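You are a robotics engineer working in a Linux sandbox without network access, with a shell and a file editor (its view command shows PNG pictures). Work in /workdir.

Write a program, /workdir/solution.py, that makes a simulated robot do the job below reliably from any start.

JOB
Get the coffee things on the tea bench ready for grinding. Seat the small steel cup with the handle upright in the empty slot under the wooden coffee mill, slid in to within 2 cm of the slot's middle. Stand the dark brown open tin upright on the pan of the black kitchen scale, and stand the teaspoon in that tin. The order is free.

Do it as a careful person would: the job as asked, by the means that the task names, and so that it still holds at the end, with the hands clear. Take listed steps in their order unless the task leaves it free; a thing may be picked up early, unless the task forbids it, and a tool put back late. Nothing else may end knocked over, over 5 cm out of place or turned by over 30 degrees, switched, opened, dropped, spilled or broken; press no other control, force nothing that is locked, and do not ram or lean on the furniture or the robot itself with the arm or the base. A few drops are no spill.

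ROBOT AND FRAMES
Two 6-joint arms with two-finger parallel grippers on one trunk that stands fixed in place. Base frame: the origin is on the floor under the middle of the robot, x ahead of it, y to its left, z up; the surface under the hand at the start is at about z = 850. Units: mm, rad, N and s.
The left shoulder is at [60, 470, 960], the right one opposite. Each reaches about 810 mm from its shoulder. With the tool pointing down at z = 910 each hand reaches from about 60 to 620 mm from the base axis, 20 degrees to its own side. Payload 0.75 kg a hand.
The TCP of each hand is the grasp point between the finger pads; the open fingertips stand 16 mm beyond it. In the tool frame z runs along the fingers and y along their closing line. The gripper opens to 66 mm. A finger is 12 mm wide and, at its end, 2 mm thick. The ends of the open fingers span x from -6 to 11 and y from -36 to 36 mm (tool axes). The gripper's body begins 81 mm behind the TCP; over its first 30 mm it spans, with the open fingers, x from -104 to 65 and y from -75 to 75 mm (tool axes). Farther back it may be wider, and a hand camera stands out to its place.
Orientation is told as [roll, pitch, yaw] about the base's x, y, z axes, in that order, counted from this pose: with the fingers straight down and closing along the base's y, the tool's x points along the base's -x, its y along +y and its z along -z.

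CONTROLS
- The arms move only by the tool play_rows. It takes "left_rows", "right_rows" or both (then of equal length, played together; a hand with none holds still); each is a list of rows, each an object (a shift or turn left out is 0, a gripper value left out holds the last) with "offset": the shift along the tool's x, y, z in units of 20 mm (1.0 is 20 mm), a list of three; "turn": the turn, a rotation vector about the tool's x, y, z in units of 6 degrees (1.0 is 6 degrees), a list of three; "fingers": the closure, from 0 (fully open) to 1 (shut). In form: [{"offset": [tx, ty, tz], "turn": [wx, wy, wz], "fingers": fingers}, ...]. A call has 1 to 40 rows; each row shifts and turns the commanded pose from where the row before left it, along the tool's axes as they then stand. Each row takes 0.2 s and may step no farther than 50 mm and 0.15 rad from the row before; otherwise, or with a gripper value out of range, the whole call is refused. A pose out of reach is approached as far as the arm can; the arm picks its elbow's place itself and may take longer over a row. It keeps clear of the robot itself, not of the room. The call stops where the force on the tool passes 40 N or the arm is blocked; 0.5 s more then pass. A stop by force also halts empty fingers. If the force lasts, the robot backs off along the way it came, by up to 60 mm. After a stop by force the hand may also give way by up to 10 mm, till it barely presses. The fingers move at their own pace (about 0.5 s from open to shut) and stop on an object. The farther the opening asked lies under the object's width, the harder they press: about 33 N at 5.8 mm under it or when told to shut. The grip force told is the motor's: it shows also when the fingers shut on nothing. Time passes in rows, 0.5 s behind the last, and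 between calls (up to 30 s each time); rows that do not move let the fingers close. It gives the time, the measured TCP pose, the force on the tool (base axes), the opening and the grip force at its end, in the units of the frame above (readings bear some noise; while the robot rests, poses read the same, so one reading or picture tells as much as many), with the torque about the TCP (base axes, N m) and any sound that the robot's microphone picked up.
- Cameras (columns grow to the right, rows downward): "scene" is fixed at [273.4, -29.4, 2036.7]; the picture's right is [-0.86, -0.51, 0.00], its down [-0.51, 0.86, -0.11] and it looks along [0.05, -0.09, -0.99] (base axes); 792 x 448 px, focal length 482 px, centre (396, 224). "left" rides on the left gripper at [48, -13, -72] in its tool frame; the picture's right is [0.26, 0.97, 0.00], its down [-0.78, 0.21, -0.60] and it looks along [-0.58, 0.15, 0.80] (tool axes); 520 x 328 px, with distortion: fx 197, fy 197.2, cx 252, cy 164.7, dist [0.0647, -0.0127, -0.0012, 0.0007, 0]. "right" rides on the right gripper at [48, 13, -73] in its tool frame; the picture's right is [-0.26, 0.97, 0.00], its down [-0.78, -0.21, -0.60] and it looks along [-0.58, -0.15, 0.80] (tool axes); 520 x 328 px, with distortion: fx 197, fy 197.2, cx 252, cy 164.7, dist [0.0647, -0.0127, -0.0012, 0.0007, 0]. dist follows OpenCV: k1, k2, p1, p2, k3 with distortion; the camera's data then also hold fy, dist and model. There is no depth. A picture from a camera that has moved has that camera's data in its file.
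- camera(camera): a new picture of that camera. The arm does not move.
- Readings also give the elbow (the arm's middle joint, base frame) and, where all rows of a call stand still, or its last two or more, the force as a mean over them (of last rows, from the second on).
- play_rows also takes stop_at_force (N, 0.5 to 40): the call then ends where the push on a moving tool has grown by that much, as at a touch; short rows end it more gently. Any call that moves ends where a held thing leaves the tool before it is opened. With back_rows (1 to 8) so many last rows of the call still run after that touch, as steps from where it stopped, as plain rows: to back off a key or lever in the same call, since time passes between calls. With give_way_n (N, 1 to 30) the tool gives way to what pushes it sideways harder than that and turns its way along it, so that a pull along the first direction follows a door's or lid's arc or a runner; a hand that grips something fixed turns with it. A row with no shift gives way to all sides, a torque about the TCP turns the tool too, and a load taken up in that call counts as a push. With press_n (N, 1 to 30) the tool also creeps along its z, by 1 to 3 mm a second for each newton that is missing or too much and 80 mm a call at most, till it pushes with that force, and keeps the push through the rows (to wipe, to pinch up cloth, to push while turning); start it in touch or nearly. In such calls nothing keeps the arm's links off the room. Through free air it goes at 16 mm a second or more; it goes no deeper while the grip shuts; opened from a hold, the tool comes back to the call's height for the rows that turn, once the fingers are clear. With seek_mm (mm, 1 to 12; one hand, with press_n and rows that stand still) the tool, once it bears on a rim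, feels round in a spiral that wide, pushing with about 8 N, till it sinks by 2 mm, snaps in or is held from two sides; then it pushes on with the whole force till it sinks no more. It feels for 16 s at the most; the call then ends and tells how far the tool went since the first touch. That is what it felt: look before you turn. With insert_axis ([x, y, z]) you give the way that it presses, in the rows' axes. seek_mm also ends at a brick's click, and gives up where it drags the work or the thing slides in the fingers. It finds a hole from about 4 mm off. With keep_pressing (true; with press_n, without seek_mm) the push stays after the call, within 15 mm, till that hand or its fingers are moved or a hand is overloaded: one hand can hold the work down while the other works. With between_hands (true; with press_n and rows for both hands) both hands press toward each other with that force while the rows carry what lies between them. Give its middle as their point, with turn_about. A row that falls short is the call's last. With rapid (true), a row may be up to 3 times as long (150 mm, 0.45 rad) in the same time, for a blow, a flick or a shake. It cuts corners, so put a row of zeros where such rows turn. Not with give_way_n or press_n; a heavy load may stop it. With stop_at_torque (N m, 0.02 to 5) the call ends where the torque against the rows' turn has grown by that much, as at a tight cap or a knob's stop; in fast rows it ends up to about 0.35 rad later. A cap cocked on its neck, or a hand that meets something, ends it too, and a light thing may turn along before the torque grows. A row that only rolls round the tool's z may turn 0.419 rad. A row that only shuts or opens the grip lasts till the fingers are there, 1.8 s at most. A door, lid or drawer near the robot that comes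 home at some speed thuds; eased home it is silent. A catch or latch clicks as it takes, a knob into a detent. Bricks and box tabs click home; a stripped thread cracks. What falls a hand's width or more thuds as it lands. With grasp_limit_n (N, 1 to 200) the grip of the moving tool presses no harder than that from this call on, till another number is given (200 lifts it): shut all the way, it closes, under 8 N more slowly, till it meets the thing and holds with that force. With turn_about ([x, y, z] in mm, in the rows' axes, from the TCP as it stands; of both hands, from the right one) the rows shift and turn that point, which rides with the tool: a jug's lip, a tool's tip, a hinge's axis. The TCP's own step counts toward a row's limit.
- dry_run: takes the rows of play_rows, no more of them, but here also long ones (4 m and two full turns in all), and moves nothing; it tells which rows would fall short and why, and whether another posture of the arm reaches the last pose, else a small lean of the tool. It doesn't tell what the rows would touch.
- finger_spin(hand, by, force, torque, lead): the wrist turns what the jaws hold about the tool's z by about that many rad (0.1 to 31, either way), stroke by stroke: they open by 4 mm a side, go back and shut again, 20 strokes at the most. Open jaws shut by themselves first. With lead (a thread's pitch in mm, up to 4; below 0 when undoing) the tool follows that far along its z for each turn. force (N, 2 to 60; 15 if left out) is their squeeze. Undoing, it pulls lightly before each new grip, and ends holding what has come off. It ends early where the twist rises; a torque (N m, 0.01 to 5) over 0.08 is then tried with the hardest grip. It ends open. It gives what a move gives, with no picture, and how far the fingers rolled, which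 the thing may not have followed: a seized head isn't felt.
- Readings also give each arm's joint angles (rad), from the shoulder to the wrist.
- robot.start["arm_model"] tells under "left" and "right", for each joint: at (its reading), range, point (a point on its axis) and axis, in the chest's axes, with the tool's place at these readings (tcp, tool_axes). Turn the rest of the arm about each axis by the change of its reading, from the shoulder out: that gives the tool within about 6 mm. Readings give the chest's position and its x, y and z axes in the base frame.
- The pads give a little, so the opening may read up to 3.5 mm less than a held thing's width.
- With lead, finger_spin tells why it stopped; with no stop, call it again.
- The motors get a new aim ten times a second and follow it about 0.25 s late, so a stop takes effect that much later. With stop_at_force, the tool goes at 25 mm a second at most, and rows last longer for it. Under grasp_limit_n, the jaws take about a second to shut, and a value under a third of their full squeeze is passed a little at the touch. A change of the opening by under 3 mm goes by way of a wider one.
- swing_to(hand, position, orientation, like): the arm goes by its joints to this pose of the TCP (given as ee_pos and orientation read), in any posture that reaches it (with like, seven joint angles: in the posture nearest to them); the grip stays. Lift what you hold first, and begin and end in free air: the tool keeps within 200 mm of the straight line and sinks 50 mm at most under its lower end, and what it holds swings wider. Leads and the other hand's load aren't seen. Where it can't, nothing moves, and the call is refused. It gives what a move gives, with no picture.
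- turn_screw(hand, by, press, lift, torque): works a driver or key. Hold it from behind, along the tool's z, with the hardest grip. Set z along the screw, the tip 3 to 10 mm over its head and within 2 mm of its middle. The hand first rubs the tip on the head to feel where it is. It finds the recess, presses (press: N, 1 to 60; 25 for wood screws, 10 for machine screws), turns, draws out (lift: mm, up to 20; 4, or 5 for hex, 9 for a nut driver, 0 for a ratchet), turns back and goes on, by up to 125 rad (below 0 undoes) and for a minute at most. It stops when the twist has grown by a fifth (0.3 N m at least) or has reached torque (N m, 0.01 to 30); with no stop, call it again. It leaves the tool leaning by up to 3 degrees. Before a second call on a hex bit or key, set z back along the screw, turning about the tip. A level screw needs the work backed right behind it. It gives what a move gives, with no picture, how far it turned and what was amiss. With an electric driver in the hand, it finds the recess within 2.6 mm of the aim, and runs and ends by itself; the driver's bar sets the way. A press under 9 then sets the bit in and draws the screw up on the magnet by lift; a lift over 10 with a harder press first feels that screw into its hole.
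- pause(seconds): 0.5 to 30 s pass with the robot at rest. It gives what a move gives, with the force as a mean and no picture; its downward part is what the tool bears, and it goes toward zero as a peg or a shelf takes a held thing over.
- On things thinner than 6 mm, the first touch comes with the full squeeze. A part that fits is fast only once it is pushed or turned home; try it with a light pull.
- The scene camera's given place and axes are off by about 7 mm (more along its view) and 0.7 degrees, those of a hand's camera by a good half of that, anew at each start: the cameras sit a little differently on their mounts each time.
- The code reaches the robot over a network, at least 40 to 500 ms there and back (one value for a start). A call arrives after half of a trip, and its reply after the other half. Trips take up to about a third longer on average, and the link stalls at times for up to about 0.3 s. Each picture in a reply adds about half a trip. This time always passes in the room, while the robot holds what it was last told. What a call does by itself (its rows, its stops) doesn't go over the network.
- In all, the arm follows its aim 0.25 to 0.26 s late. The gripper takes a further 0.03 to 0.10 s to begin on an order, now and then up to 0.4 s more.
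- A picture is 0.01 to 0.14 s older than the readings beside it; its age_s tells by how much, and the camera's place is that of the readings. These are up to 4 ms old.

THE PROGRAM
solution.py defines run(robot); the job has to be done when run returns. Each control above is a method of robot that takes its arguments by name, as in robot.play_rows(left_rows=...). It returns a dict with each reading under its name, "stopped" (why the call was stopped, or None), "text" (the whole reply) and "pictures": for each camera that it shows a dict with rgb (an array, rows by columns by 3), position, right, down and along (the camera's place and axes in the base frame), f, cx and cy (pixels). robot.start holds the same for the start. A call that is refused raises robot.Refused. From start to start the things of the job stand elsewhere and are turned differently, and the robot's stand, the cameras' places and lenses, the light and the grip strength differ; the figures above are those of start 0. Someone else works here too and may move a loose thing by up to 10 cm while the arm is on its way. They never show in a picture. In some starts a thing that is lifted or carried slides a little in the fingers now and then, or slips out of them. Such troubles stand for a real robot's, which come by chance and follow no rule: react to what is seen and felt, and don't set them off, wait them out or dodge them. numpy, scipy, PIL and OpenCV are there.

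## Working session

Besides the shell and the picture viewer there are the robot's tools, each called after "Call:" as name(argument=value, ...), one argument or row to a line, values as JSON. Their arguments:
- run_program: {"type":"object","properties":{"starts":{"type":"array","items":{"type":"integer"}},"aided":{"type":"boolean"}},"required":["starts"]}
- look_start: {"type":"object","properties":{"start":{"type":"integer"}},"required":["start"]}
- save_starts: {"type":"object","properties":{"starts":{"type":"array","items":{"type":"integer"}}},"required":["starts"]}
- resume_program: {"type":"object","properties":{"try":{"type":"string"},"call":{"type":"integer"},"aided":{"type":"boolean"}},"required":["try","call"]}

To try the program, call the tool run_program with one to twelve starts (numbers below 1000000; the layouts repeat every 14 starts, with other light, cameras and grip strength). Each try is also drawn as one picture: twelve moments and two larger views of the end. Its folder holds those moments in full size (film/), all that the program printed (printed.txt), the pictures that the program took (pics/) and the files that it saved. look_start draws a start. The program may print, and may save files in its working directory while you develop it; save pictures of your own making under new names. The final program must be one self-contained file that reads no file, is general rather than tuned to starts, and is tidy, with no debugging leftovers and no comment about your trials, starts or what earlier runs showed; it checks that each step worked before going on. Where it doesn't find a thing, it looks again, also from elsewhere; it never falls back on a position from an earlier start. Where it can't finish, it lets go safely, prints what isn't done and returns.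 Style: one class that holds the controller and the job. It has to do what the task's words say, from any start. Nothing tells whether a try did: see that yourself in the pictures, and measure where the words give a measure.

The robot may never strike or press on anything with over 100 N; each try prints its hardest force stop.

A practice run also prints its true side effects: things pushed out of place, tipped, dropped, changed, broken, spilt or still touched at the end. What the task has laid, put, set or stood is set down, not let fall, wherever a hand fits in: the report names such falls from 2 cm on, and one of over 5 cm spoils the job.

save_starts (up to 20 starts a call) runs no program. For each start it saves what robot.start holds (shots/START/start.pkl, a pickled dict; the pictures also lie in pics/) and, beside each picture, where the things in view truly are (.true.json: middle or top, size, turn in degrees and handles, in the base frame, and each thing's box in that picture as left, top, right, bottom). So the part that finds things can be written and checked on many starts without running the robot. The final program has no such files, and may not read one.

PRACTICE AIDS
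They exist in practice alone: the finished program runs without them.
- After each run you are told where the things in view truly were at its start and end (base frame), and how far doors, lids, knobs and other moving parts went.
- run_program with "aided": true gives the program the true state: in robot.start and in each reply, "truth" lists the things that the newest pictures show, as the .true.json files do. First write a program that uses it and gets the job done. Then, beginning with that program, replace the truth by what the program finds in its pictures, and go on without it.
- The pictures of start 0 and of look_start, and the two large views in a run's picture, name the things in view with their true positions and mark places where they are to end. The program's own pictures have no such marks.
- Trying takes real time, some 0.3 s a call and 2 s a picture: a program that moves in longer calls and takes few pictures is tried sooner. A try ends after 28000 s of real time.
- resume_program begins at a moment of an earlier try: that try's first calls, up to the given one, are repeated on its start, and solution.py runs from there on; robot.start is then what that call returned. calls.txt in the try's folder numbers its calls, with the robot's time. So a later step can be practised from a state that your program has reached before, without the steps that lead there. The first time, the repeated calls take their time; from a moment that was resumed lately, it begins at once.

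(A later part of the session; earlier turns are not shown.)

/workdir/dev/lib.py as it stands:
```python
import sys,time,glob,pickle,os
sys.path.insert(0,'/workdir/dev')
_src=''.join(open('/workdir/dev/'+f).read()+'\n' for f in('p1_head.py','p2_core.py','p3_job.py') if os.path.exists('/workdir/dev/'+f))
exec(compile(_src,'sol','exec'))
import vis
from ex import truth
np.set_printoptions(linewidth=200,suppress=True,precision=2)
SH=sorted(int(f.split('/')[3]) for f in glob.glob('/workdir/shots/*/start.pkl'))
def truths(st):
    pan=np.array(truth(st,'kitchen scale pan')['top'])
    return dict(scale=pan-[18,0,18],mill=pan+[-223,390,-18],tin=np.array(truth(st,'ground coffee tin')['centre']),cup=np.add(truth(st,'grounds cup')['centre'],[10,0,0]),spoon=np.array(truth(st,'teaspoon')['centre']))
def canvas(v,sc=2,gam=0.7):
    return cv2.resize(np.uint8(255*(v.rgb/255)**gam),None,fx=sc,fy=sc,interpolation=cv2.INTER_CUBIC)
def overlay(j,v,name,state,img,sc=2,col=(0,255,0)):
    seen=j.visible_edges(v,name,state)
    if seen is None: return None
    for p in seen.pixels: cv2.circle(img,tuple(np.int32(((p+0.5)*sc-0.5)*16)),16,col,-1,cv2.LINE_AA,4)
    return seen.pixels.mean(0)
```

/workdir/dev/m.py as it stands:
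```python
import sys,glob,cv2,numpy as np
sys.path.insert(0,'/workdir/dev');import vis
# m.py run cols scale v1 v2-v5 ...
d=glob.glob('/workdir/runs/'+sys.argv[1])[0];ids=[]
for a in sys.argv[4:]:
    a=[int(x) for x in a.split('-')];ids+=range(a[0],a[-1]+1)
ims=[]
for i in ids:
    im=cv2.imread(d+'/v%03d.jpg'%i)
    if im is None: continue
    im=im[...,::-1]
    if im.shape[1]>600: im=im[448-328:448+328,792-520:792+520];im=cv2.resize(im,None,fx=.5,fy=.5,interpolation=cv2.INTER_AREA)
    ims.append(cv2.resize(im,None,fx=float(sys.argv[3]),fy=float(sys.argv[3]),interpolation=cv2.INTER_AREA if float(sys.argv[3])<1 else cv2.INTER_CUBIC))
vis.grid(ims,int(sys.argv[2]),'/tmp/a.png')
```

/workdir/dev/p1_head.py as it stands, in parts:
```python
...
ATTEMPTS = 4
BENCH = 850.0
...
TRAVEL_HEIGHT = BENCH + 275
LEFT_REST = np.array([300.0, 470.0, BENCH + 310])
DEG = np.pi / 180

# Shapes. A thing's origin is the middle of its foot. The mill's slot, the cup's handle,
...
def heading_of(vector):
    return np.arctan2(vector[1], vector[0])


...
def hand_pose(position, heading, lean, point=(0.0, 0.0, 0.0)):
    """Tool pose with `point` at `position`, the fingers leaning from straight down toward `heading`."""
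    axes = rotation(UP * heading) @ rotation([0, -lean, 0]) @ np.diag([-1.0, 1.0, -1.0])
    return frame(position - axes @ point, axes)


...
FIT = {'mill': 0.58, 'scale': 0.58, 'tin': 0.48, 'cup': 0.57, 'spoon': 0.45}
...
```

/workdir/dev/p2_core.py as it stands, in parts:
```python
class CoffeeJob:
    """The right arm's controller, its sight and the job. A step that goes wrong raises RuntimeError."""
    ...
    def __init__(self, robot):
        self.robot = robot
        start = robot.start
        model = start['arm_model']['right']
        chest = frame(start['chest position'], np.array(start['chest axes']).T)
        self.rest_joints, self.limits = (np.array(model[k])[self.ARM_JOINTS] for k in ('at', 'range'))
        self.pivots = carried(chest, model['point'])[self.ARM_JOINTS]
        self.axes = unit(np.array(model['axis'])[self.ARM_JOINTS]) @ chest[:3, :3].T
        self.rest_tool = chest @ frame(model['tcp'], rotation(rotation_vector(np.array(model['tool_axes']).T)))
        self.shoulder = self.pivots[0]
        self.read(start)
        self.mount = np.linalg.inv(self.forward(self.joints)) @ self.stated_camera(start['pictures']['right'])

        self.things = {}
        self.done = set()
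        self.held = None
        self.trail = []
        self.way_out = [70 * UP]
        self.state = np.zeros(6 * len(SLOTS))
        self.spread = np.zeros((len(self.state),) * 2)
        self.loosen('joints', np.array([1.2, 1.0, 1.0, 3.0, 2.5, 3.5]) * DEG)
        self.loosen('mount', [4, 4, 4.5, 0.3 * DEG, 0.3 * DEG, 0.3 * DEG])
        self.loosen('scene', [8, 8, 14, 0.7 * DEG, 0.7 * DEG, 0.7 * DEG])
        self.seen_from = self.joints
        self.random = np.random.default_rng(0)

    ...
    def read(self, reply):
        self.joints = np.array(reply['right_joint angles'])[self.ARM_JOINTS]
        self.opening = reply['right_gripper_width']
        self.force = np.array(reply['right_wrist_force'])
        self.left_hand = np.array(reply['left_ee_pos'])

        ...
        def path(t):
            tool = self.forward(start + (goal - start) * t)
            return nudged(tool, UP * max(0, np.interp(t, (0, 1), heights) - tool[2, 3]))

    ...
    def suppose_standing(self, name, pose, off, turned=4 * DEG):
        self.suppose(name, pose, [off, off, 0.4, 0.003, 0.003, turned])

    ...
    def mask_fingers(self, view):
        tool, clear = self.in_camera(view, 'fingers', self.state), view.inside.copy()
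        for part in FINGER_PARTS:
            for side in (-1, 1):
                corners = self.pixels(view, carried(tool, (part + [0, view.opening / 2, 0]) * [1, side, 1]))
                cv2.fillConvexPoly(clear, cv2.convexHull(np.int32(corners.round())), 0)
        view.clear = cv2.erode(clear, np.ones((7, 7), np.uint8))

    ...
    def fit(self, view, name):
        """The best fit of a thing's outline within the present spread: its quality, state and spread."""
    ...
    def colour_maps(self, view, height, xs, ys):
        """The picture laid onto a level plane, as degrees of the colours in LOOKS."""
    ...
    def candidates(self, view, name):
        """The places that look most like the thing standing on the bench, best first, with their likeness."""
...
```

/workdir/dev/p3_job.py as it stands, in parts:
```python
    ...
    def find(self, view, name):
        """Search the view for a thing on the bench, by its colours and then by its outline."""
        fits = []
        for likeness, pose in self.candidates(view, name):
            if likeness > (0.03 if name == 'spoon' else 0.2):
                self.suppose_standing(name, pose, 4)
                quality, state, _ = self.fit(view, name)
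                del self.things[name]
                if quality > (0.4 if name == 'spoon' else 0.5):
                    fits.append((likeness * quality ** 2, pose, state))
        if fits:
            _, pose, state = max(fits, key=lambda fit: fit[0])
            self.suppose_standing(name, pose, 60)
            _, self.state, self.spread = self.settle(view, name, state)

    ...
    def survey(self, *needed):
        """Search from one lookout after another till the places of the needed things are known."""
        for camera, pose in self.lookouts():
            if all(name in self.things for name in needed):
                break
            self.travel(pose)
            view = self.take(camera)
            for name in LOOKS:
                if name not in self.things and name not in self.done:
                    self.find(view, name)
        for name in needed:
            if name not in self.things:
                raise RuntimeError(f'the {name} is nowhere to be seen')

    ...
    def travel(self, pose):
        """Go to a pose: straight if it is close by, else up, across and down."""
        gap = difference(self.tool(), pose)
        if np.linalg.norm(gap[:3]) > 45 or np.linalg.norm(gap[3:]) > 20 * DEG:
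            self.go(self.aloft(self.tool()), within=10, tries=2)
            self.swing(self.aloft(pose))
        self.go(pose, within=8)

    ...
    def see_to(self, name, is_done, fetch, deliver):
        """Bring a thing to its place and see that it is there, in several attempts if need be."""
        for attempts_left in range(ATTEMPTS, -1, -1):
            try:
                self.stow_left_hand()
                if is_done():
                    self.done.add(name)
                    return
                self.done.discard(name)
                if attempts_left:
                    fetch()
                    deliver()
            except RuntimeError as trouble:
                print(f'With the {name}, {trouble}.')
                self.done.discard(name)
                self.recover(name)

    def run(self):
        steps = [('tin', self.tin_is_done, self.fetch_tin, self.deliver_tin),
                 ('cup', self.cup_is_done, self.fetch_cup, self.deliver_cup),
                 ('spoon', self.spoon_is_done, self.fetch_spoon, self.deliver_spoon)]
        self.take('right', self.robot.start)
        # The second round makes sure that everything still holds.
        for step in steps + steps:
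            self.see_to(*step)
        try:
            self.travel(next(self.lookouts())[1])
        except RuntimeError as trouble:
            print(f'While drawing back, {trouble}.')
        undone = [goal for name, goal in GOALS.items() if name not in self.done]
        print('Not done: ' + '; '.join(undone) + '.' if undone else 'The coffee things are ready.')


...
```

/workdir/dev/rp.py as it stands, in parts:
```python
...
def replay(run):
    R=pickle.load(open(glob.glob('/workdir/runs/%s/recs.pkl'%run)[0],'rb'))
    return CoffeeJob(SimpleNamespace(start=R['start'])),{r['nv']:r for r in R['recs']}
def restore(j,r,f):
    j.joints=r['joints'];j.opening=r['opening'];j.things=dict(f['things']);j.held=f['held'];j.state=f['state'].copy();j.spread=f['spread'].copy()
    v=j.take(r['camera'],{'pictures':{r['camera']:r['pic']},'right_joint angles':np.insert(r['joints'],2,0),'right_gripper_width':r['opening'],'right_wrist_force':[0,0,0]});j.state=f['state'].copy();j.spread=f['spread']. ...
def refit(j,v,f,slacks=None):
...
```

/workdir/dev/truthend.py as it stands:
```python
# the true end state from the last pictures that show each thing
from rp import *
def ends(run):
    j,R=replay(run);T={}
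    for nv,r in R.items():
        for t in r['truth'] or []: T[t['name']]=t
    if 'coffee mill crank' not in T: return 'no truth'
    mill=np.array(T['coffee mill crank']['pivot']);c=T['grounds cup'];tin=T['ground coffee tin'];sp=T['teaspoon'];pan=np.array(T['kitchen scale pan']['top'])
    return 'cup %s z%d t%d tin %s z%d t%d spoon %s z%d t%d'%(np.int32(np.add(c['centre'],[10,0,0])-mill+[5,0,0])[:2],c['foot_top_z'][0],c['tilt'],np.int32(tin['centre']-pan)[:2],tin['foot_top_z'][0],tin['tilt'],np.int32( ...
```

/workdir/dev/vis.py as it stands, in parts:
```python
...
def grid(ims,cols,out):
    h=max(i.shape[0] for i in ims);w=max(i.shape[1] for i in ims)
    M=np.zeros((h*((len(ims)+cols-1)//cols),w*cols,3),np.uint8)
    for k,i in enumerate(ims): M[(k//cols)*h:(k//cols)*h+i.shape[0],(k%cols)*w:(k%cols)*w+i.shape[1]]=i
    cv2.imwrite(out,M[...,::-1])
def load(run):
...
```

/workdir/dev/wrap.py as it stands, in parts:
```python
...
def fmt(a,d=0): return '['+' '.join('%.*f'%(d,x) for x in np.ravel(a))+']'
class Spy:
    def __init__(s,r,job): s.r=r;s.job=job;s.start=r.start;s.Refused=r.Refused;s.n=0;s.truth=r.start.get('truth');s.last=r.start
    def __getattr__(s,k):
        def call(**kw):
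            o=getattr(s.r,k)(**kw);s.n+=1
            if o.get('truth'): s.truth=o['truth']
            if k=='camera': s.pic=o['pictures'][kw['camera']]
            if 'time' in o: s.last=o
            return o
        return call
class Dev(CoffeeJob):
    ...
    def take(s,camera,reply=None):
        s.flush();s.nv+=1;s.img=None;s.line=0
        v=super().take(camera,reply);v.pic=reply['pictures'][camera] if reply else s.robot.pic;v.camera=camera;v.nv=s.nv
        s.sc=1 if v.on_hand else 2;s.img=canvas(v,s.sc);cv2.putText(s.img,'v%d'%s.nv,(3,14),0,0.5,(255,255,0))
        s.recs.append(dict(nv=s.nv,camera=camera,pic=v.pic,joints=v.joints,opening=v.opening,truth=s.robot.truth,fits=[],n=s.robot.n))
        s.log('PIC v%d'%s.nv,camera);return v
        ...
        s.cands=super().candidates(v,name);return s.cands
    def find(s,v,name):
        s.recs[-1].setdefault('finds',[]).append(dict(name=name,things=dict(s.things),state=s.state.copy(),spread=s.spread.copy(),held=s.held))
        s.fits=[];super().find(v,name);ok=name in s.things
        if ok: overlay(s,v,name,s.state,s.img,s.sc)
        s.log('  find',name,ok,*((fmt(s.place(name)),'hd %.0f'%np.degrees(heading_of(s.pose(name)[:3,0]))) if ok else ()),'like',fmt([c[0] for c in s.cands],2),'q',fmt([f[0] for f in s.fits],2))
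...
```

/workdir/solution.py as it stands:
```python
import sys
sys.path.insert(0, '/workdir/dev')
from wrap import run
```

View /tmp/a.png

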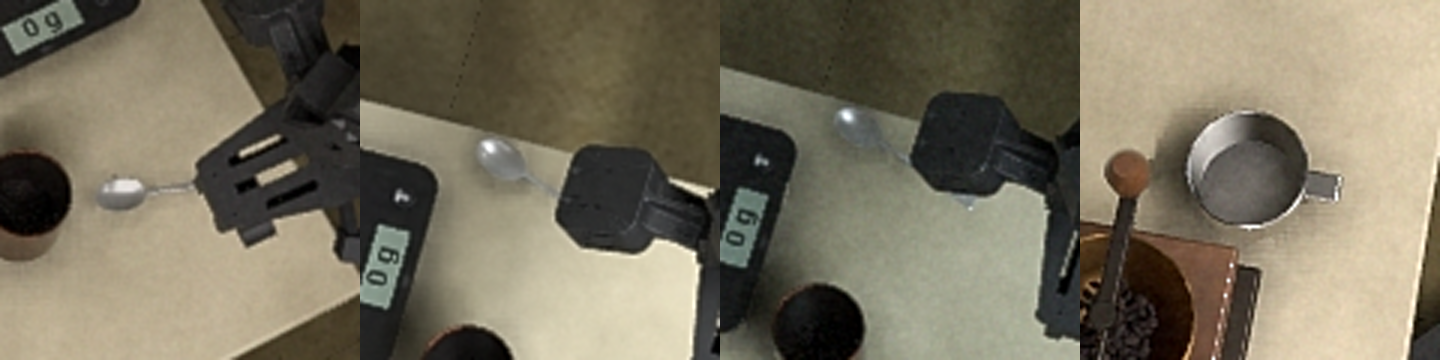

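Call:
run_program(
  starts=[25],
  aided=true,
)

```text
start 25: the program ran to its end; ended at 273 s after 192 calls; force stops 0; side effects: none; picture: runs/020_start25/film.png
truly, at the start (base frame, mm): grounds cup middle [508.0, -86.0, 878.0], turned -90.0 degrees; ground coffee tin middle [520.0, -185.0, 892.0], turned 5.0 degrees; kitchen scale pan top [683.0, -320.0, 868.0], turned -90.0 degrees; teaspoon middle [330.0, -251.0, 852.0], turned -168.0 degrees; coffee mill crank middle [460.0, 8.0, 1036.0], turned to -0.0 degrees (shut 0.0, open 360.0); coffee mill middle [460.0, 70.0, 927.0], turned -90.0 degrees; bamboo whisk middle [610.0, 55.0, 903.0], turned -90.0 degrees; kitchen scale tare button middle [579.0, -375.0, 869.0], slid to -0.0 (shut 0.0, open 2.0); matcha bowl middle [630.0, 170.0, 885.0], turned -90.0 degrees
truly, at the end (base frame, mm): ground coffee tin middle [682.0, -322.0, 910.0], turned -17.0 degrees; teaspoon middle [693.0, -320.0, 924.0], turned -167.0 degrees; green tea button middle [-50.0, -638.0, 1075.0], slid to -0.0 (shut 0.0, open 3.0); kitchen scale tare button middle [579.0, -375.0, 869.0], slid to -0.0 (shut 0.0, open 2.0); guest cup middle [625.0, 470.0, 882.0], turned -90.0 degrees; tea cup middle [610.0, 310.0, 889.0], turned -90.0 degrees; guest cup middle [625.0, 610.0, 882.0], turned -90.0 degrees
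truly, parts that move: coffee mill crank turns from 0 (shut) to 360 (open) degrees: -0 at the start, -0 to 0.1 on the way, 0.1 at the end; kitchen scale tare button slides from 0 (shut) to 2 (open) mm: -0 at the start, -0 to -0 on the way, -0 at the end; green tea button slides from 0 (shut) to 3 (open) mm: -0 at the start, -0 to -0 on the way, -0 at the end; kettle switch turns from 0 (shut) to 14 (open) degrees: 0 at the start, 0 to 0 on the way, 0 at the end; tea chest top drawer slides from 0 (shut) to 416 (open) mm: 0 at the start, 0 to 0 on the way, 0 at the end; kettle lid turns from 0 (shut) to 82 (open) degrees: -0 at the start, -0 to -0 on the way, -0 at the end; tea chest second drawer slides from 0 (shut) to 416 (open) mm: 0 at the start, 0 to 0 on the way, 0 at the end
The coffee things are ready.
```

```bash
cd /workdir/dev; python3 rep.py '020*'; cat rep.py; ls ../runs | tail -3; grep -n "stow_left_hand\|fell short" p*.py
```

```text
020_start25 w3.6 | td2.5/12>0.8/10 | w19.2 | td2.7/1>2.2/-2 | td-1.4/14>-1.8/10 | w8.4 | v28:spoonH q0.71 OK d9.8 | td-6.3/8>-5.9/8 | Fmax 31@30 | q4 0.1
    end cup [1 2] z862 t0 tin [-1 -2] z868 t0 spoon [11  2] z924 t57
    low tin 0.63@6 scale 0.73@8 tinH 0.58@7 mill 0.76@18 cup 0.58@23 cupH 0.74@22 spoon 0.63@26 spoonH 0.69@29
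# compact report per run: troubles, low fits, touch-downs, held-pose errors against the truth
from rp import *
import re
from truthend import ends
for d in [d for a in sys.argv[1:] for d in sorted(glob.glob('/workdir/runs/'+a))]:
    L=open(d+'/dev.txt').read().split('\n');nv=0;o=[];low={}
    for l in L:
        m=re.search(r'PIC v(\d+)',l)
        if m: nv=int(m[1])
        m=re.search(r'see (\w+) (held)? q ([\d.]+) (\w+) slack ([\d.]+) moved ([\d.]+)',l)
        if m:
            k=m[1]+('H' if m[2] else '')
            if m[4]=='OK': low[k]=min(low.get(k,(9,0)),(float(m[3]),nv))
            if (m[4]=='no' and m[5]!='2') or (m[4]=='OK' and m[2] and float(m[6])>8): o.append('v%d:%s q%s %s d%s'%(nv,k,m[3],m[4],m[6]))
        if 'STOP' in l: o.append('v%d:'%nv+l.split('STOP')[1][30:95])
        if 'recover' in l: o.append('RECOVER')
        if 'find' in l and 'False' in l: o.append('v%d:'%nv+l.split('find')[1])
        m=re.search(r'touch_down .*?(\S+) (\S+)$',l)
        if m: o.append('td'+m[1]+'>'+m[2])
        if 'streak' in l and not any('streak' in x for x in o[-1:]): o.append(l[l.index('streak'):])
        m=re.search(r'fingers 0 -> (\S+)',l)
        if m: o.append('w'+m[1])
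    F=[(np.linalg.norm([float(x) for x in m[1].split()]),l.split()[0]) for l in L if (m:=re.search(r' F \[(.*?)\]',l))];o.append('Fmax %.0f@%s'%max(F))
    q4=[abs(float(m[1])) for l in L if (m:=re.search(r'q45 \[(\S+) (\S+)\]',l)) and abs(float(m[2]))<0.45];o.append('q4 %.1f'%max(q4+[0]))
    print(os.path.basename(d),' | '.join(o));print('    end',ends(os.path.basename(d)));print('    low',' '.join('%s %.2f@%d'%(k,*v) for k,v in low.items()))
016_start29
019_start25
020_start25
p2_core.py:93:    def stow_left_hand(self):
p2_core.py:134:            raise RuntimeError('the arm fell short')
p3_job.py:378:                self.stow_left_hand()
```

View /workdir/runs/020_start25/film.png

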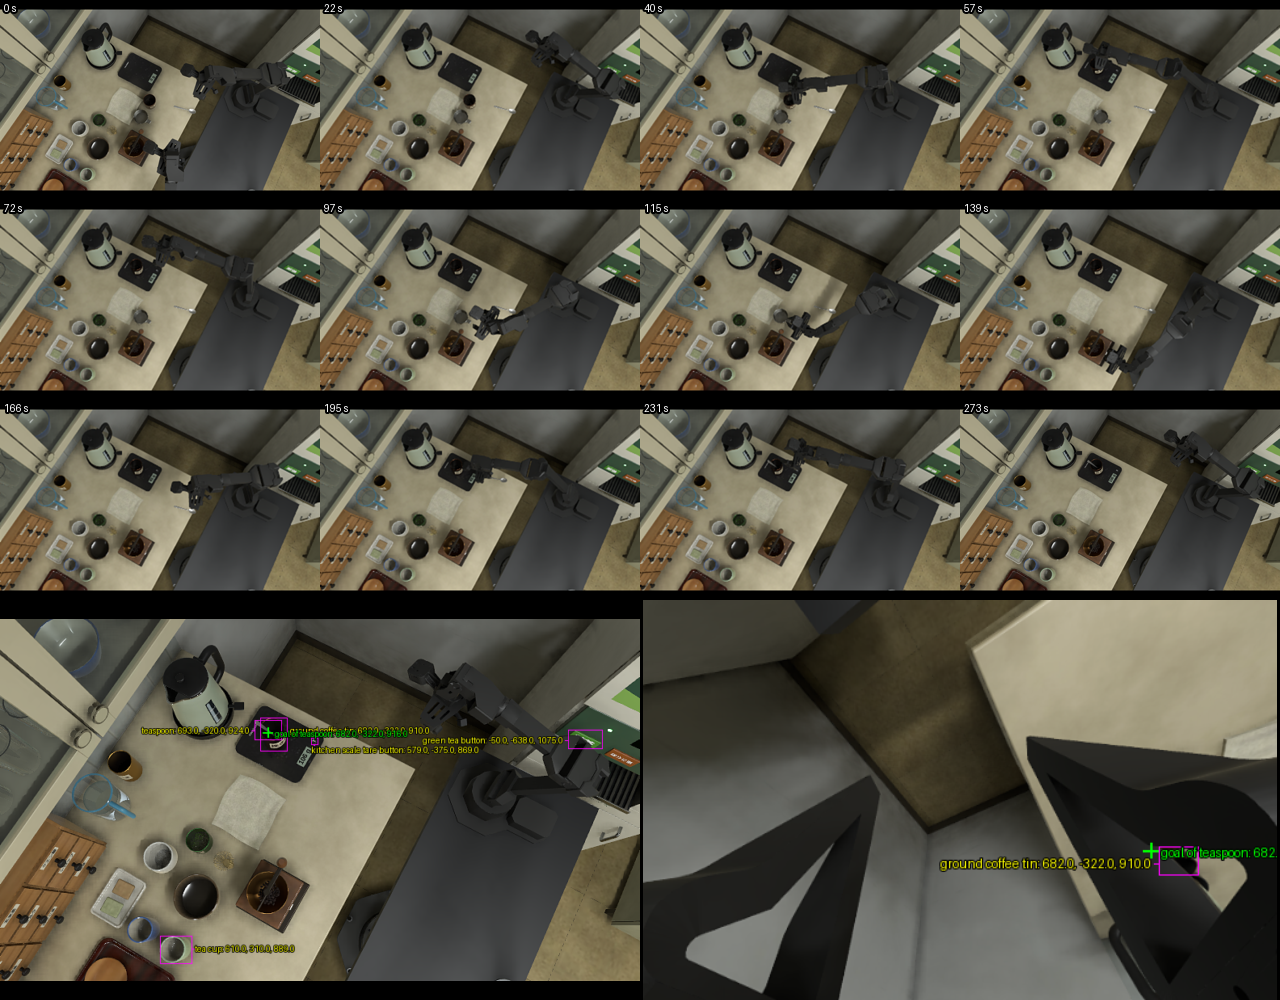

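```bash
cd /workdir/dev; python3 - <<'E'
p=open('p3_job.py').read()
old=p[p.index("        fits = []\n        for likeness, pose in self.candidates"):p.index("        if fits:")]
new='''        fits = []
        for likeness, pose in self.candidates(view, name):
            if likeness > (0.03 if name == 'spoon' else 0.2):
                self.suppose_standing(name, pose, 4)
                quality, state, _ = self.fit(view, name)
                del self.things[name]
                merit = likeness * quality ** 2
                if quality > (FIT[name] if view.on_hand else 0.4) and merit > (0.007 if name == 'spoon' else 0.1):
                    fits.append((merit, pose, state))
'''
p=p.replace(old,new)
p=p.replace('''        """Search from one lookout after another till the places of the needed things are known."""
        for camera, pose in self.lookouts():
''','''        """Search from one lookout after another till the places of the needed things are known.

        After repeated setbacks the search begins at another lookout.
        """
        lookouts, first = list(self.lookouts()), max(0, self.setbacks - 1)
        for camera, pose in lookouts[first:] + lookouts[:first]:
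''')
p=p.replace('''        for attempts_left in range(ATTEMPTS, -1, -1):
            try:''','''        for self.setbacks in range(ATTEMPTS + 1):
            try:''')
p=p.replace("                if attempts_left:\n","                if self.setbacks < ATTEMPTS:\n")
p=p.replace("            self.travel(next(self.lookouts())[1])\n","            self.travel(hand_pose(RIGHT_REST, 15 * DEG, 15 * DEG))\n")
open('p3_job.py','w').write(p)
p=open('p1_head.py').read()
p=p.replace("LEFT_REST = np.array([300.0, 470.0, BENCH + 310])\n","LEFT_REST = np.array([300.0, 470.0, BENCH + 310])\nRIGHT_REST = np.array([230.0, -40.0, TRAVEL_HEIGHT])\n")
open('p1_head.py','w').write(p)
p=open('p2_core.py').read()
p=p.replace("        self.held = None\n        self.trail = []\n","        self.setbacks = 0\n        self.held = None\n        self.trail = []\n",1)
open('p2_core.py','w').write(p)
E
cat > build.sh <<'E'
#!/bin/bash
# build.sh final | dev
cd /workdir/dev
if [ "$1" = final ]; then
  python3 - <<'P'
open('/workdir/solution.py','w').write(open('p1_head.py').read()+'\n\n'+open('p2_core.py').read()+'\n'+open('p3_job.py').read())
P
else
  printf "import sys\nsys.path.insert(0,'/workdir/dev')\nimport wrap\nfrom wrap import run\n$2\n" > /workdir/solution.py
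fi
python3 -m py_compile /workdir/solution.py && wc /workdir/solution.py
E
chmod +x build.sh; ./build.sh final; awk 'length>120{print FILENAME": "FNR": "length}' /workdir/solution.py; python3 -m pyflakes /workdir/solution.py 2>&1 | head
```

```text
 1144  6926 56942 /workdir/solution.py
/workdir/solution.py: 887: 121
python3.13: No module named pyflakes
```

Call:
run_program(
  starts=[200],
)

```text
start 200: the program ran to its end; ended at 309 s after 191 calls; force stops 0; side effects: none; picture: runs/021_start200/film.png
truly, at the start (base frame, mm): grounds cup middle [312.0, -192.0, 878.0], turned -90.0 degrees; ground coffee tin middle [436.0, -221.0, 892.0], turned 63.0 degrees; kitchen scale pan top [633.0, -320.0, 868.0], turned -90.0 degrees; teaspoon middle [384.0, -366.0, 852.0], turned -93.0 degrees; guest cup middle [575.0, 470.0, 882.0], turned -90.0 degrees; tea cup middle [560.0, 310.0, 889.0], turned -90.0 degrees; guest cup middle [575.0, 610.0, 882.0], turned -90.0 degrees; kitchen scale tare button middle [529.0, -375.0, 869.0], slid to -0.0 (shut 0.0, open 2.0); serving tray middle [635.0, 540.0, 859.0], turned -90.0 degrees; wooden saucer middle [685.0, 470.0, 863.0], turned -90.0 degrees; tea cup middle [660.0, 310.0, 889.0], turned -90.0 degrees; wooden saucer middle [685.0, 610.0, 863.0], turned -90.0 degrees; coffee mill crank middle [410.0, 8.0, 1036.0], turned to -0.0 degrees (shut 0.0, open 360.0); matcha bowl middle [580.0, 170.0, 885.0], turned -90.0 degrees; kitchen scale middle [615.0, -320.0, 859.0], turned -90.0 degrees
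truly, at the end (base frame, mm): grounds cup middle [402.0, 69.0, 890.0], turned -91.0 degrees; coffee mill cup bay top [405.0, 70.0, 862.0], turned -90.0 degrees; ground coffee tin middle [636.0, -324.0, 910.0], turned 47.0 degrees; teaspoon middle [657.0, -319.0, 931.0], turned -167.0 degrees; coffee mill crank middle [410.0, 8.0, 1036.0], turned to -0.0 degrees (shut 0.0, open 360.0); guest cup middle [575.0, 470.0, 882.0], turned -90.0 degrees; coffee mill middle [410.0, 70.0, 927.0], turned -90.0 degrees; tea cup middle [560.0, 310.0, 889.0], turned -90.0 degrees; guest cup middle [575.0, 610.0, 882.0], turned -90.0 degrees; serving tray middle [635.0, 540.0, 859.0], turned -90.0 degrees; wooden saucer middle [685.0, 470.0, 863.0], turned -90.0 degrees; tea cup middle [660.0, 310.0, 889.0], turned -90.0 degrees; bamboo whisk middle [560.0, 55.0, 903.0], turned -90.0 degrees; wooden saucer middle [685.0, 610.0, 863.0], turned -90.0 degrees; matcha bowl middle [580.0, 170.0, 885.0], turned -90.0 degrees
truly, parts that move: kitchen scale tare button slides from 0 (shut) to 2 (open) mm: -0 at the start, -0 to -0 on the way, -0 at the end; coffee mill crank turns from 0 (shut) to 360 (open) degrees: -0 at the start, -0 to -0 on the way, -0 at the end; kettle switch turns from 0 (shut) to 14 (open) degrees: 0 at the start, 0 to 0 on the way, 0 at the end; tea chest top drawer slides from 0 (shut) to 416 (open) mm: 0 at the start, 0 to 0 on the way, 0 at the end; kettle lid turns from 0 (shut) to 82 (open) degrees: -0 at the start, -0 to -0 on the way, -0 at the end
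The coffee things are ready.
```

```bash
cd /workdir/dev; cp ../solution.py old/solution_021.py; python3 - <<'E'
p=open('wrap.py').read()
if 'NOSCENE' not in p:
    p=p.replace("class Spy:","NOSCENE=()\nclass Spy:")
    p=p.replace("    def find(s,v,name):\n","    def find(s,v,name):\n        if not v.on_hand and name in NOSCENE: return\n")
    open('wrap.py','w').write(p)
E
./build.sh dev "wrap.NOSCENE=('tin','cup','spoon','mill','scale')"; cat ../solution.py
```

```text
  5  10 128 /workdir/solution.py
import sys
sys.path.insert(0,'/workdir/dev')
import wrap
from wrap import run
wrap.NOSCENE=('tin','cup','spoon','mill','scale')
```

Call:
run_program(
  starts=[4],
  aided=true,
)

```text
start 4: the program ran to its end; ended at 817 s after 436 calls; force stops 0; side effects: none; picture: runs/022_start4/film.png
truly, at the start (base frame, mm): grounds cup middle [312.0, -192.0, 878.0], turned -90.0 degrees; ground coffee tin middle [436.0, -221.0, 892.0], turned 63.0 degrees; kitchen scale pan top [633.0, -320.0, 868.0], turned -90.0 degrees; teaspoon middle [384.0, -366.0, 852.0], turned -93.0 degrees; guest cup middle [575.0, 470.0, 882.0], turned -90.0 degrees; kitchen scale tare button middle [529.0, -375.0, 869.0], slid to -0.0 (shut 0.0, open 2.0); tea cup middle [560.0, 310.0, 889.0], turned -90.0 degrees; guest cup middle [575.0, 610.0, 882.0], turned -90.0 degrees; serving tray middle [635.0, 540.0, 859.0], turned -90.0 degrees; wooden saucer middle [685.0, 470.0, 863.0], turned -90.0 degrees; tea cup middle [660.0, 310.0, 889.0], turned -90.0 degrees; kitchen scale middle [615.0, -320.0, 859.0], turned -90.0 degrees; wooden saucer middle [685.0, 610.0, 863.0], turned -90.0 degrees; matcha bowl middle [580.0, 170.0, 885.0], turned -90.0 degrees
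truly, at the end (base frame, mm): grounds cup middle [309.0, -188.0, 878.0], turned -95.0 degrees; coffee mill cup bay top [405.0, 70.0, 862.0], turned -90.0 degrees; ground coffee tin middle [634.0, -320.0, 910.0], turned 40.0 degrees; teaspoon middle [655.0, -317.0, 930.0], turned -170.0 degrees; coffee mill crank middle [410.0, 8.0, 1036.0], turned to -0.0 degrees (shut 0.0, open 360.0); guest cup middle [575.0, 470.0, 882.0], turned -90.0 degrees; coffee mill middle [410.0, 70.0, 927.0], turned -90.0 degrees; tea cup middle [560.0, 310.0, 889.0], turned -90.0 degrees; guest cup middle [575.0, 610.0, 882.0], turned -90.0 degrees; serving tray middle [635.0, 540.0, 859.0], turned -90.0 degrees; wooden saucer middle [685.0, 470.0, 863.0], turned -90.0 degrees; tea cup middle [660.0, 310.0, 889.0], turned -90.0 degrees; bamboo whisk middle [560.0, 55.0, 903.0], turned -90.0 degrees; wooden saucer middle [685.0, 610.0, 863.0], turned -90.0 degrees; matcha bowl middle [580.0, 170.0, 885.0], turned -90.0 degrees
truly, parts that move: kitchen scale tare button slides from 0 (shut) to 2 (open) mm: -0 at the start, -0 to -0 on the way, -0 at the end; coffee mill crank turns from 0 (shut) to 360 (open) degrees: -0 at the start, -0 to -0 on the way, -0 at the end; kettle switch turns from 0 (shut) to 14 (open) degrees: 0 at the start, 0 to 0 on the way, 0 at the end; tea chest top drawer slides from 0 (shut) to 416 (open) mm: 0 at the start, 0 to 0 on the way, 0 at the end; kettle lid turns from 0 (shut) to 82 (open) degrees: -0 at the start, -0 to -0 on the way, -0 at the end
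With the cup, the cup is nowhere to be seen.
While getting clear, a move was refused (-0.0015151515151514694 is not a number from 0 to 1).
While getting clear, a move was refused (-0.0015151515151514694 is not a number from 0 to 1).
While getting clear, a move was refused (-0.0015151515151514694 is not a number from 0 to 1).
While getting clear, a move was refused (-0.0015151515151514694 is not a number from 0 to 1).
With the cup, the cup is nowhere to be seen.
While getting clear, a move was refused (-0.0015151515151514694 is not a number from 0 to 1).
While getting clear, a move was refused (-0.0015151515151514694 is not a number from 0 to 1).
While getting clear, a move was refused (-0.0015151515151514694 is not a number from 0 to 1).
While getting clear, a move was refused (-0.0015151515151514694 is not a number from 0 to 1).
With the cup, the cup is not where it was.
With the cup, the fingers missed the cup.
With the cup, the cup is not where it was.
With the cup, the cup is nowhere to be seen.
While getting clear, a pose is out of reach.
With the cup, the fingers missed the cup.
With the cup, the fingers missed the cup.
Not done: the cup in the mill.
```

```bash
cd /workdir; grep -E "PIC|find|see cup|fingers 0|recover" runs/022_start4/dev.txt | grep -v "scene" | cut -c1-150 | awk '/PIC/{v=$3;next}{print v,$0}' | head -70
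```

```text
v4 8   find scale True [635 -310 850] hd 4 like [0.54 0.48 0.30 0.24] q [0.87 0.76 0.60 0.27]
v4 8   find mill False like [0.08 0.08 0.06 0.06] q []
v4 8   find tin False like [0.32 0.24 0.22 0.18] q [0.32 0.32 0.22]
v4 8   find cup False like [0.36 0.33 0.29 0.27] q [0.32 0.39 0.36 0.54]
v4 8   find spoon True [401 -374 850] hd -87 like [0.44 0.07 0.02 0.01] q [0.82 0.80]
v7 17   find mill False like [0.11 0.09 0.08 0.08] q []
v7 17   find tin True [436 -227 850] hd 0 like [0.37 0.33 0.22 0.21] q [0.74 0.37 0.35 0.31]
v7 17   find cup False like [0.37 0.32 0.27 0.22] q [0.32 0.44 0.46 0.52]
v11 34 fingers 0 -> 4.9 grip 33.4
v18 70   find mill False like [0.24 0.22 0.21 0.21] q [0.33 0.32 0.36 0.38]
v18 70   find cup False like [0.31 0.30 0.19 0.17] q [0.50 0.42]
v19 74   find mill False like [0.34 0.32 0.32 0.31] q [0.42 0.44 0.46 0.48]
v19 74   find cup False like [0.31 0.25 0.19 0.15] q [0.41 0.63]
v20 78   find mill False like [0.18 0.17 0.16 0.15] q []
v20 78   find cup False like [0.36 0.28 0.26 0.21] q [0.47 0.36 0.29 0.37]
v21 83   find mill False like [0.19 0.16 0.14 0.13] q []
v21 83   find cup False like [0.21 0.15 0.15 0.15] q [0.35]
v22 87   find mill True [412 69 850] hd 0 like [0.38 0.32 0.28 0.26] q [0.87 0.73 0.40 0.84]
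v22 87   find cup False like [0.13 0.07 0.07 0.04] q []
v25 97   find cup False like [0.32 0.30 0.19 0.14] q [0.49 0.49]
v26 101   find cup False like [0.27 0.21 0.20 0.16] q [0.37 0.67]
v27 105   find cup False like [0.35 0.28 0.25 0.24] q [0.48 0.34 0.29 0.35]
v28 110   find cup False like [0.21 0.15 0.15 0.15] q [0.37]
v29 114   find cup False like [0.13 0.07 0.07 0.04] q []
v29 114 == recover cup
v32 124   find cup False like [0.30 0.30 0.20 0.15] q [0.42 0.46]
v33 128   find cup False like [0.27 0.20 0.19 0.14] q [0.39]
v34 132   find cup False like [0.35 0.26 0.26 0.26] q [0.44 0.42 0.31 0.30]
v35 137   find cup False like [0.20 0.16 0.16 0.15] q []
v36 141   find cup False like [0.13 0.07 0.07 0.04] q []
v36 141 == recover cup
v38 149   find cup False like [0.30 0.28 0.18 0.15] q [0.45 0.49]
v39 154   find cup True [322 -182 850] hd 117 like [0.26 0.23 0.20 0.16] q [0.41 0.75]
v42 169   see cup  q 0.70 OK slack 10 moved 6.2 at [323 -193 850] hd 118 tilt 0.1 dq [1.5 -0.1 0.6 -3.1 -0.6 5.4] [0.70 0.72]
v43 171   see cup  q 0.59 OK slack 10 moved 1.2 at [322 -193 850] hd 118 tilt 0.1 dq [1.5 -0.5 0.8 -3.1 -0.7 5.7] [0.59 0.61]
v44 174   see cup  q 0.60 no slack 10 moved 1.1 at [322 -193 850] hd 118 tilt 0.1 dq [1.5 -0.5 0.8 -3.1 -0.7 5.7] [0.57 0.60]
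v44 174 == recover cup
v45 183   find cup False like [0.30 0.27 0.23 0.17] q [0.44 0.53 0.54]
v46 187   find cup True [320 -188 850] hd 104 like [0.32 0.24 0.17 0.14] q [0.46 0.73]
v49 202   see cup  q 0.65 OK slack 10 moved 5.1 at [321 -191 850] hd 107 tilt 0.0 dq [2.0 -0.3 0.5 -3.2 -0.6 5.4] [0.65 0.67]
v50 204   see cup  q 0.65 OK slack 10 moved 1.7 at [319 -192 850] hd 100 tilt 0.1 dq [2.1 -0.3 0.6 -3.2 -0.4 5.7] [0.65 0.65]
v51 207   see cup  q 0.63 OK slack 10 moved 1.7 at [318 -193 850] hd 92 tilt 0.1 dq [2.1 -0.3 0.4 -3.4 -0.3 5.7] [0.63 0.62]
v52 210   see cup  q 0.62 OK slack 10 moved 1.5 at [318 -194 850] hd 90 tilt 0.1 dq [2.1 -0.2 0.3 -3.4 -0.1 5.7] [0.62 0.65]
v52 211 fingers 0 -> 0.0 grip 26.0
v52 212 == recover cup
v56 236 fingers 0 -> 8.5 grip 32.6
v63 287   find cup False like [0.30 0.30 0.19 0.15] q [0.51 0.44]
v64 291   find cup True [322 -187 850] hd 110 like [0.28 0.26 0.19 0.15] q [0.33 0.66]
v67 305   see cup  q 0.67 OK slack 10 moved 5.4 at [323 -193 850] hd 110 tilt 0.0 dq [1.7 -0.2 0.5 -3.4 -0.4 5.4] [0.67 0.68]
v68 307   see cup  q 0.60 no slack 10 moved 1.0 at [323 -193 850] hd 110 tilt 0.0 dq [1.7 -0.2 0.5 -3.4 -0.4 5.4] [0.58 0.60]
v68 307 == recover cup
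v71 320   find cup False like [0.31 0.27 0.24 0.18] q [0.45 0.54 0.55]
v72 324   find cup False like [0.27 0.22 0.17 0.16] q [0.40 0.65]
v73 328   find cup False like [0.36 0.27 0.26 0.23] q [0.45 0.42 0.23 0.34]
v74 333   find cup False like [0.19 0.16 0.15 0.15] q []
v75 337   find cup False like [0.10 0.08 0.05 0.05] q []
v75 337 == recover cup
v77 347   find cup False like [0.32 0.27 0.23 0.18] q [0.48 0.53 0.52]
v78 352   find cup True [320 -187 850] hd 106 like [0.28 0.25 0.17 0.15] q [0.43 0.67]
v81 367   see cup  q 0.65 OK slack 10 moved 3.4 at [324 -192 850] hd 105 tilt 0.0 dq [1.8 -0.1 0.2 -3.5 -0.4 5.0] [0.65 0.66]
v82 369   see cup  q 0.62 OK slack 10 moved 1.5 at [322 -193 850] hd 99 tilt 0.0 dq [1.8 -0.2 0.3 -3.4 -0.2 5.5] [0.62 0.59]
v83 371   see cup  q 0.67 OK slack 10 moved 1.5 at [322 -193 850] hd 78 tilt 0.1 dq [1.8 0.1 0.0 -3.4 0.1 5.2] [0.62 0.67]
v84 374   see cup  q 0.66 OK slack 10 moved 2.6 at [321 -194 850] hd 81 tilt 0.1 dq [1.8 0.1 -0.2 -3.4 0.1 5.3] [0.66 0.64]
v84 375 fingers 0 -> 0.0 grip 25.7
v84 376 == recover cup
v85 384   find cup False like [0.33 0.28 0.19 0.17] q [0.48 0.52]
v86 389   find cup True [320 -187 850] hd 108 like [0.31 0.23 0.17 0.15] q [0.36 0.73]
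v89 404   see cup  q 0.66 OK slack 10 moved 4.7 at [320 -189 850] hd 109 tilt 0.1 dq [1.8 0.4 -0.4 -3.6 -0.1 5.1] [0.66 0.68]
v90 406   see cup  q 0.60 OK slack 10 moved 1.5 at [319 -190 850] hd 108 tilt 0.1 dq [1.8 0.1 -0.2 -3.5 0.0 5.8] [0.60 0.63]
v91 409   see cup  q 0.61 OK slack 10 moved 0.8 at [318 -191 850] hd 104 tilt 0.1 dq [1.8 0.0 -0.1 -3.6 -0.1 5.9] [0.61 0.63]
```

```bash
cd /workdir/dev; python3 m.py '022*' 3 0.9 4 7 18 19 20 22 39 42 49
```

```text
(no output)
```

View /tmp/a.png

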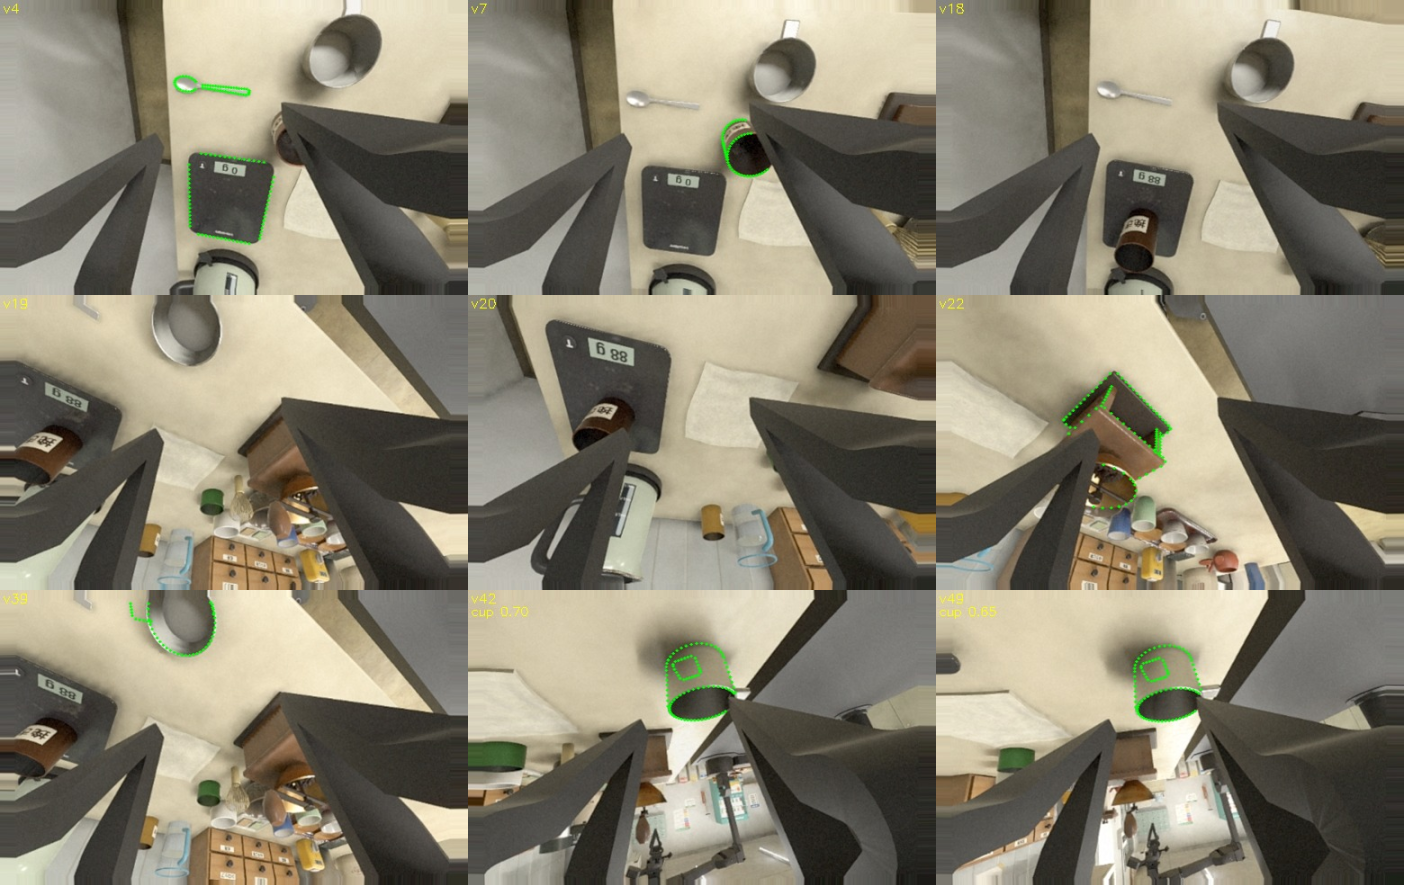

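```bash
cd /workdir/dev; cat rp.py | head -40; cat > t16.py <<'E'
from rp import *
d=glob.glob('/workdir/runs/'+sys.argv[1])[0];R=pickle.load(open(d+'/recs.pkl','rb'));name=sys.argv[2];ims=[]
for nv in map(int,sys.argv[3:]):
    r=[x for x in R['recs'] if x['nv']==nv][0];f=[x for x in r['finds'] if x['name']==name][0]
    j=CoffeeJob(SimpleNamespace(start=R['start']));j.joints=r['joints'];j.opening=r['opening'];j.things=dict(f['things']);j.state=f['state'].copy()
    v=j.take(r['camera'],{'pictures':{r['camera']:r['pic']}});j.state=f['state'].copy();j.spread=f['spread'].copy()
    if v.on_hand: j.mask_fingers(v)
    img=canvas(v,1,1)
    for k,(like,pose) in enumerate(j.candidates(v,name)):
        j.suppose_standing(name,pose,4);q,st,_=j.fit(v,name);c=overlay(j,v,name,st,img,1,[(0,255,0),(255,0,0),(0,0,255),(255,0,255)][k]);del j.things[name]
        print(nv,k,'%.2f %.2f'%(like,q),pose[:2,3],'%.0f'%np.degrees(heading_of(pose[:3,0])))
    xs,ys=np.arange(150,810,2.5),np.arange(-600,260,2.5);M=j.colour_maps(v,BENCH+LOOKS[name][0],xs,ys)
    keys=list(dict.fromkeys(c.replace('not ','') for c,_ in LOOKS[name][2]))[:3];keys+=keys[:1]*(3-len(keys))
    m=np.uint8(255*np.dstack([M[k] for k in keys]));ims+=[img,cv2.resize(m,(520,328))]
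vis.grid(ims,2,'/tmp/a.png')
E
export OMP_NUM_THREADS=1 OPENBLAS_NUM_THREADS=1; python3 t16.py '022*' cup 4 7 18
```

```text
from lib import *
def replay(run):
    R=pickle.load(open(glob.glob('/workdir/runs/%s/recs.pkl'%run)[0],'rb'))
    return CoffeeJob(SimpleNamespace(start=R['start'])),{r['nv']:r for r in R['recs']}
def restore(j,r,f):
    j.joints=r['joints'];j.opening=r['opening'];j.things=dict(f['things']);j.held=f['held'];j.state=f['state'].copy();j.spread=f['spread'].copy()
    v=j.take(r['camera'],{'pictures':{r['camera']:r['pic']},'right_joint angles':np.insert(r['joints'],2,0),'right_gripper_width':r['opening'],'right_wrist_force':[0,0,0]});j.state=f['state'].copy();j.spread=f['spread'].copy();return v
def refit(j,v,f,slacks=None):
    keep=j.fit;box=[]
    j.fit=lambda *a:(box.append(keep(*a)),box[-1])[1]
    j.observe(v,f['name'],9,*(slacks or f.get('slacks') or [f['slack']]));j.fit=keep;return max(box,key=lambda b:b[0])
if __name__=='__main__':
    ims=[];sc=float(sys.argv[2])
    for a in sys.argv[3:]:
        run,nv,k,*box=a.split(':');j,R=replay(run);r=R[int(nv)];f=r['fits'][int(k)];v=restore(j,r,f)
        q,state,_=refit(j,v,f);img=canvas(v,sc);c=overlay(j,v,f['name'],state,img,sc);print(a,f['name'],'old %.2f new %.2f'%(f['q'],q))
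        w,h=(np.array(eval(box[0])) if box else np.array([220,170]))*sc/2;c=np.array([260,100]) if c is None else c
        x,y=int(max(0,c[0]*sc-w)),int(max(0,c[1]*sc-h));ims.append(img[y:y+int(2*h),x:x+int(2*w)])
    vis.grid(ims,int(sys.argv[1]),'/tmp/a.png')
4 0 0.36 0.34 [ 662.5 -265. ] 110
4 1 0.33 0.41 [ 527.5 -357.5] -80
4 2 0.29 0.36 [ 520. -285.] 90
4 3 0.27 0.54 [ 342.5 -190. ] 80
7 0 0.37 0.31 [ 647.5 -262.5] 120
7 1 0.32 0.44 [ 517.5 -347.5] -90
7 2 0.27 0.46 [ 522.5 -287.5] 80
7 3 0.22 0.53 [ 335. -190.] 80
18 0 0.31 0.50 [ 515. -350.] -90
18 1 0.30 0.40 [ 517.5 -285. ] 80
18 2 0.19 0.47 [ 340. -175.] 80
18 3 0.17 0.27 [ 377.5 -515. ] -20
```

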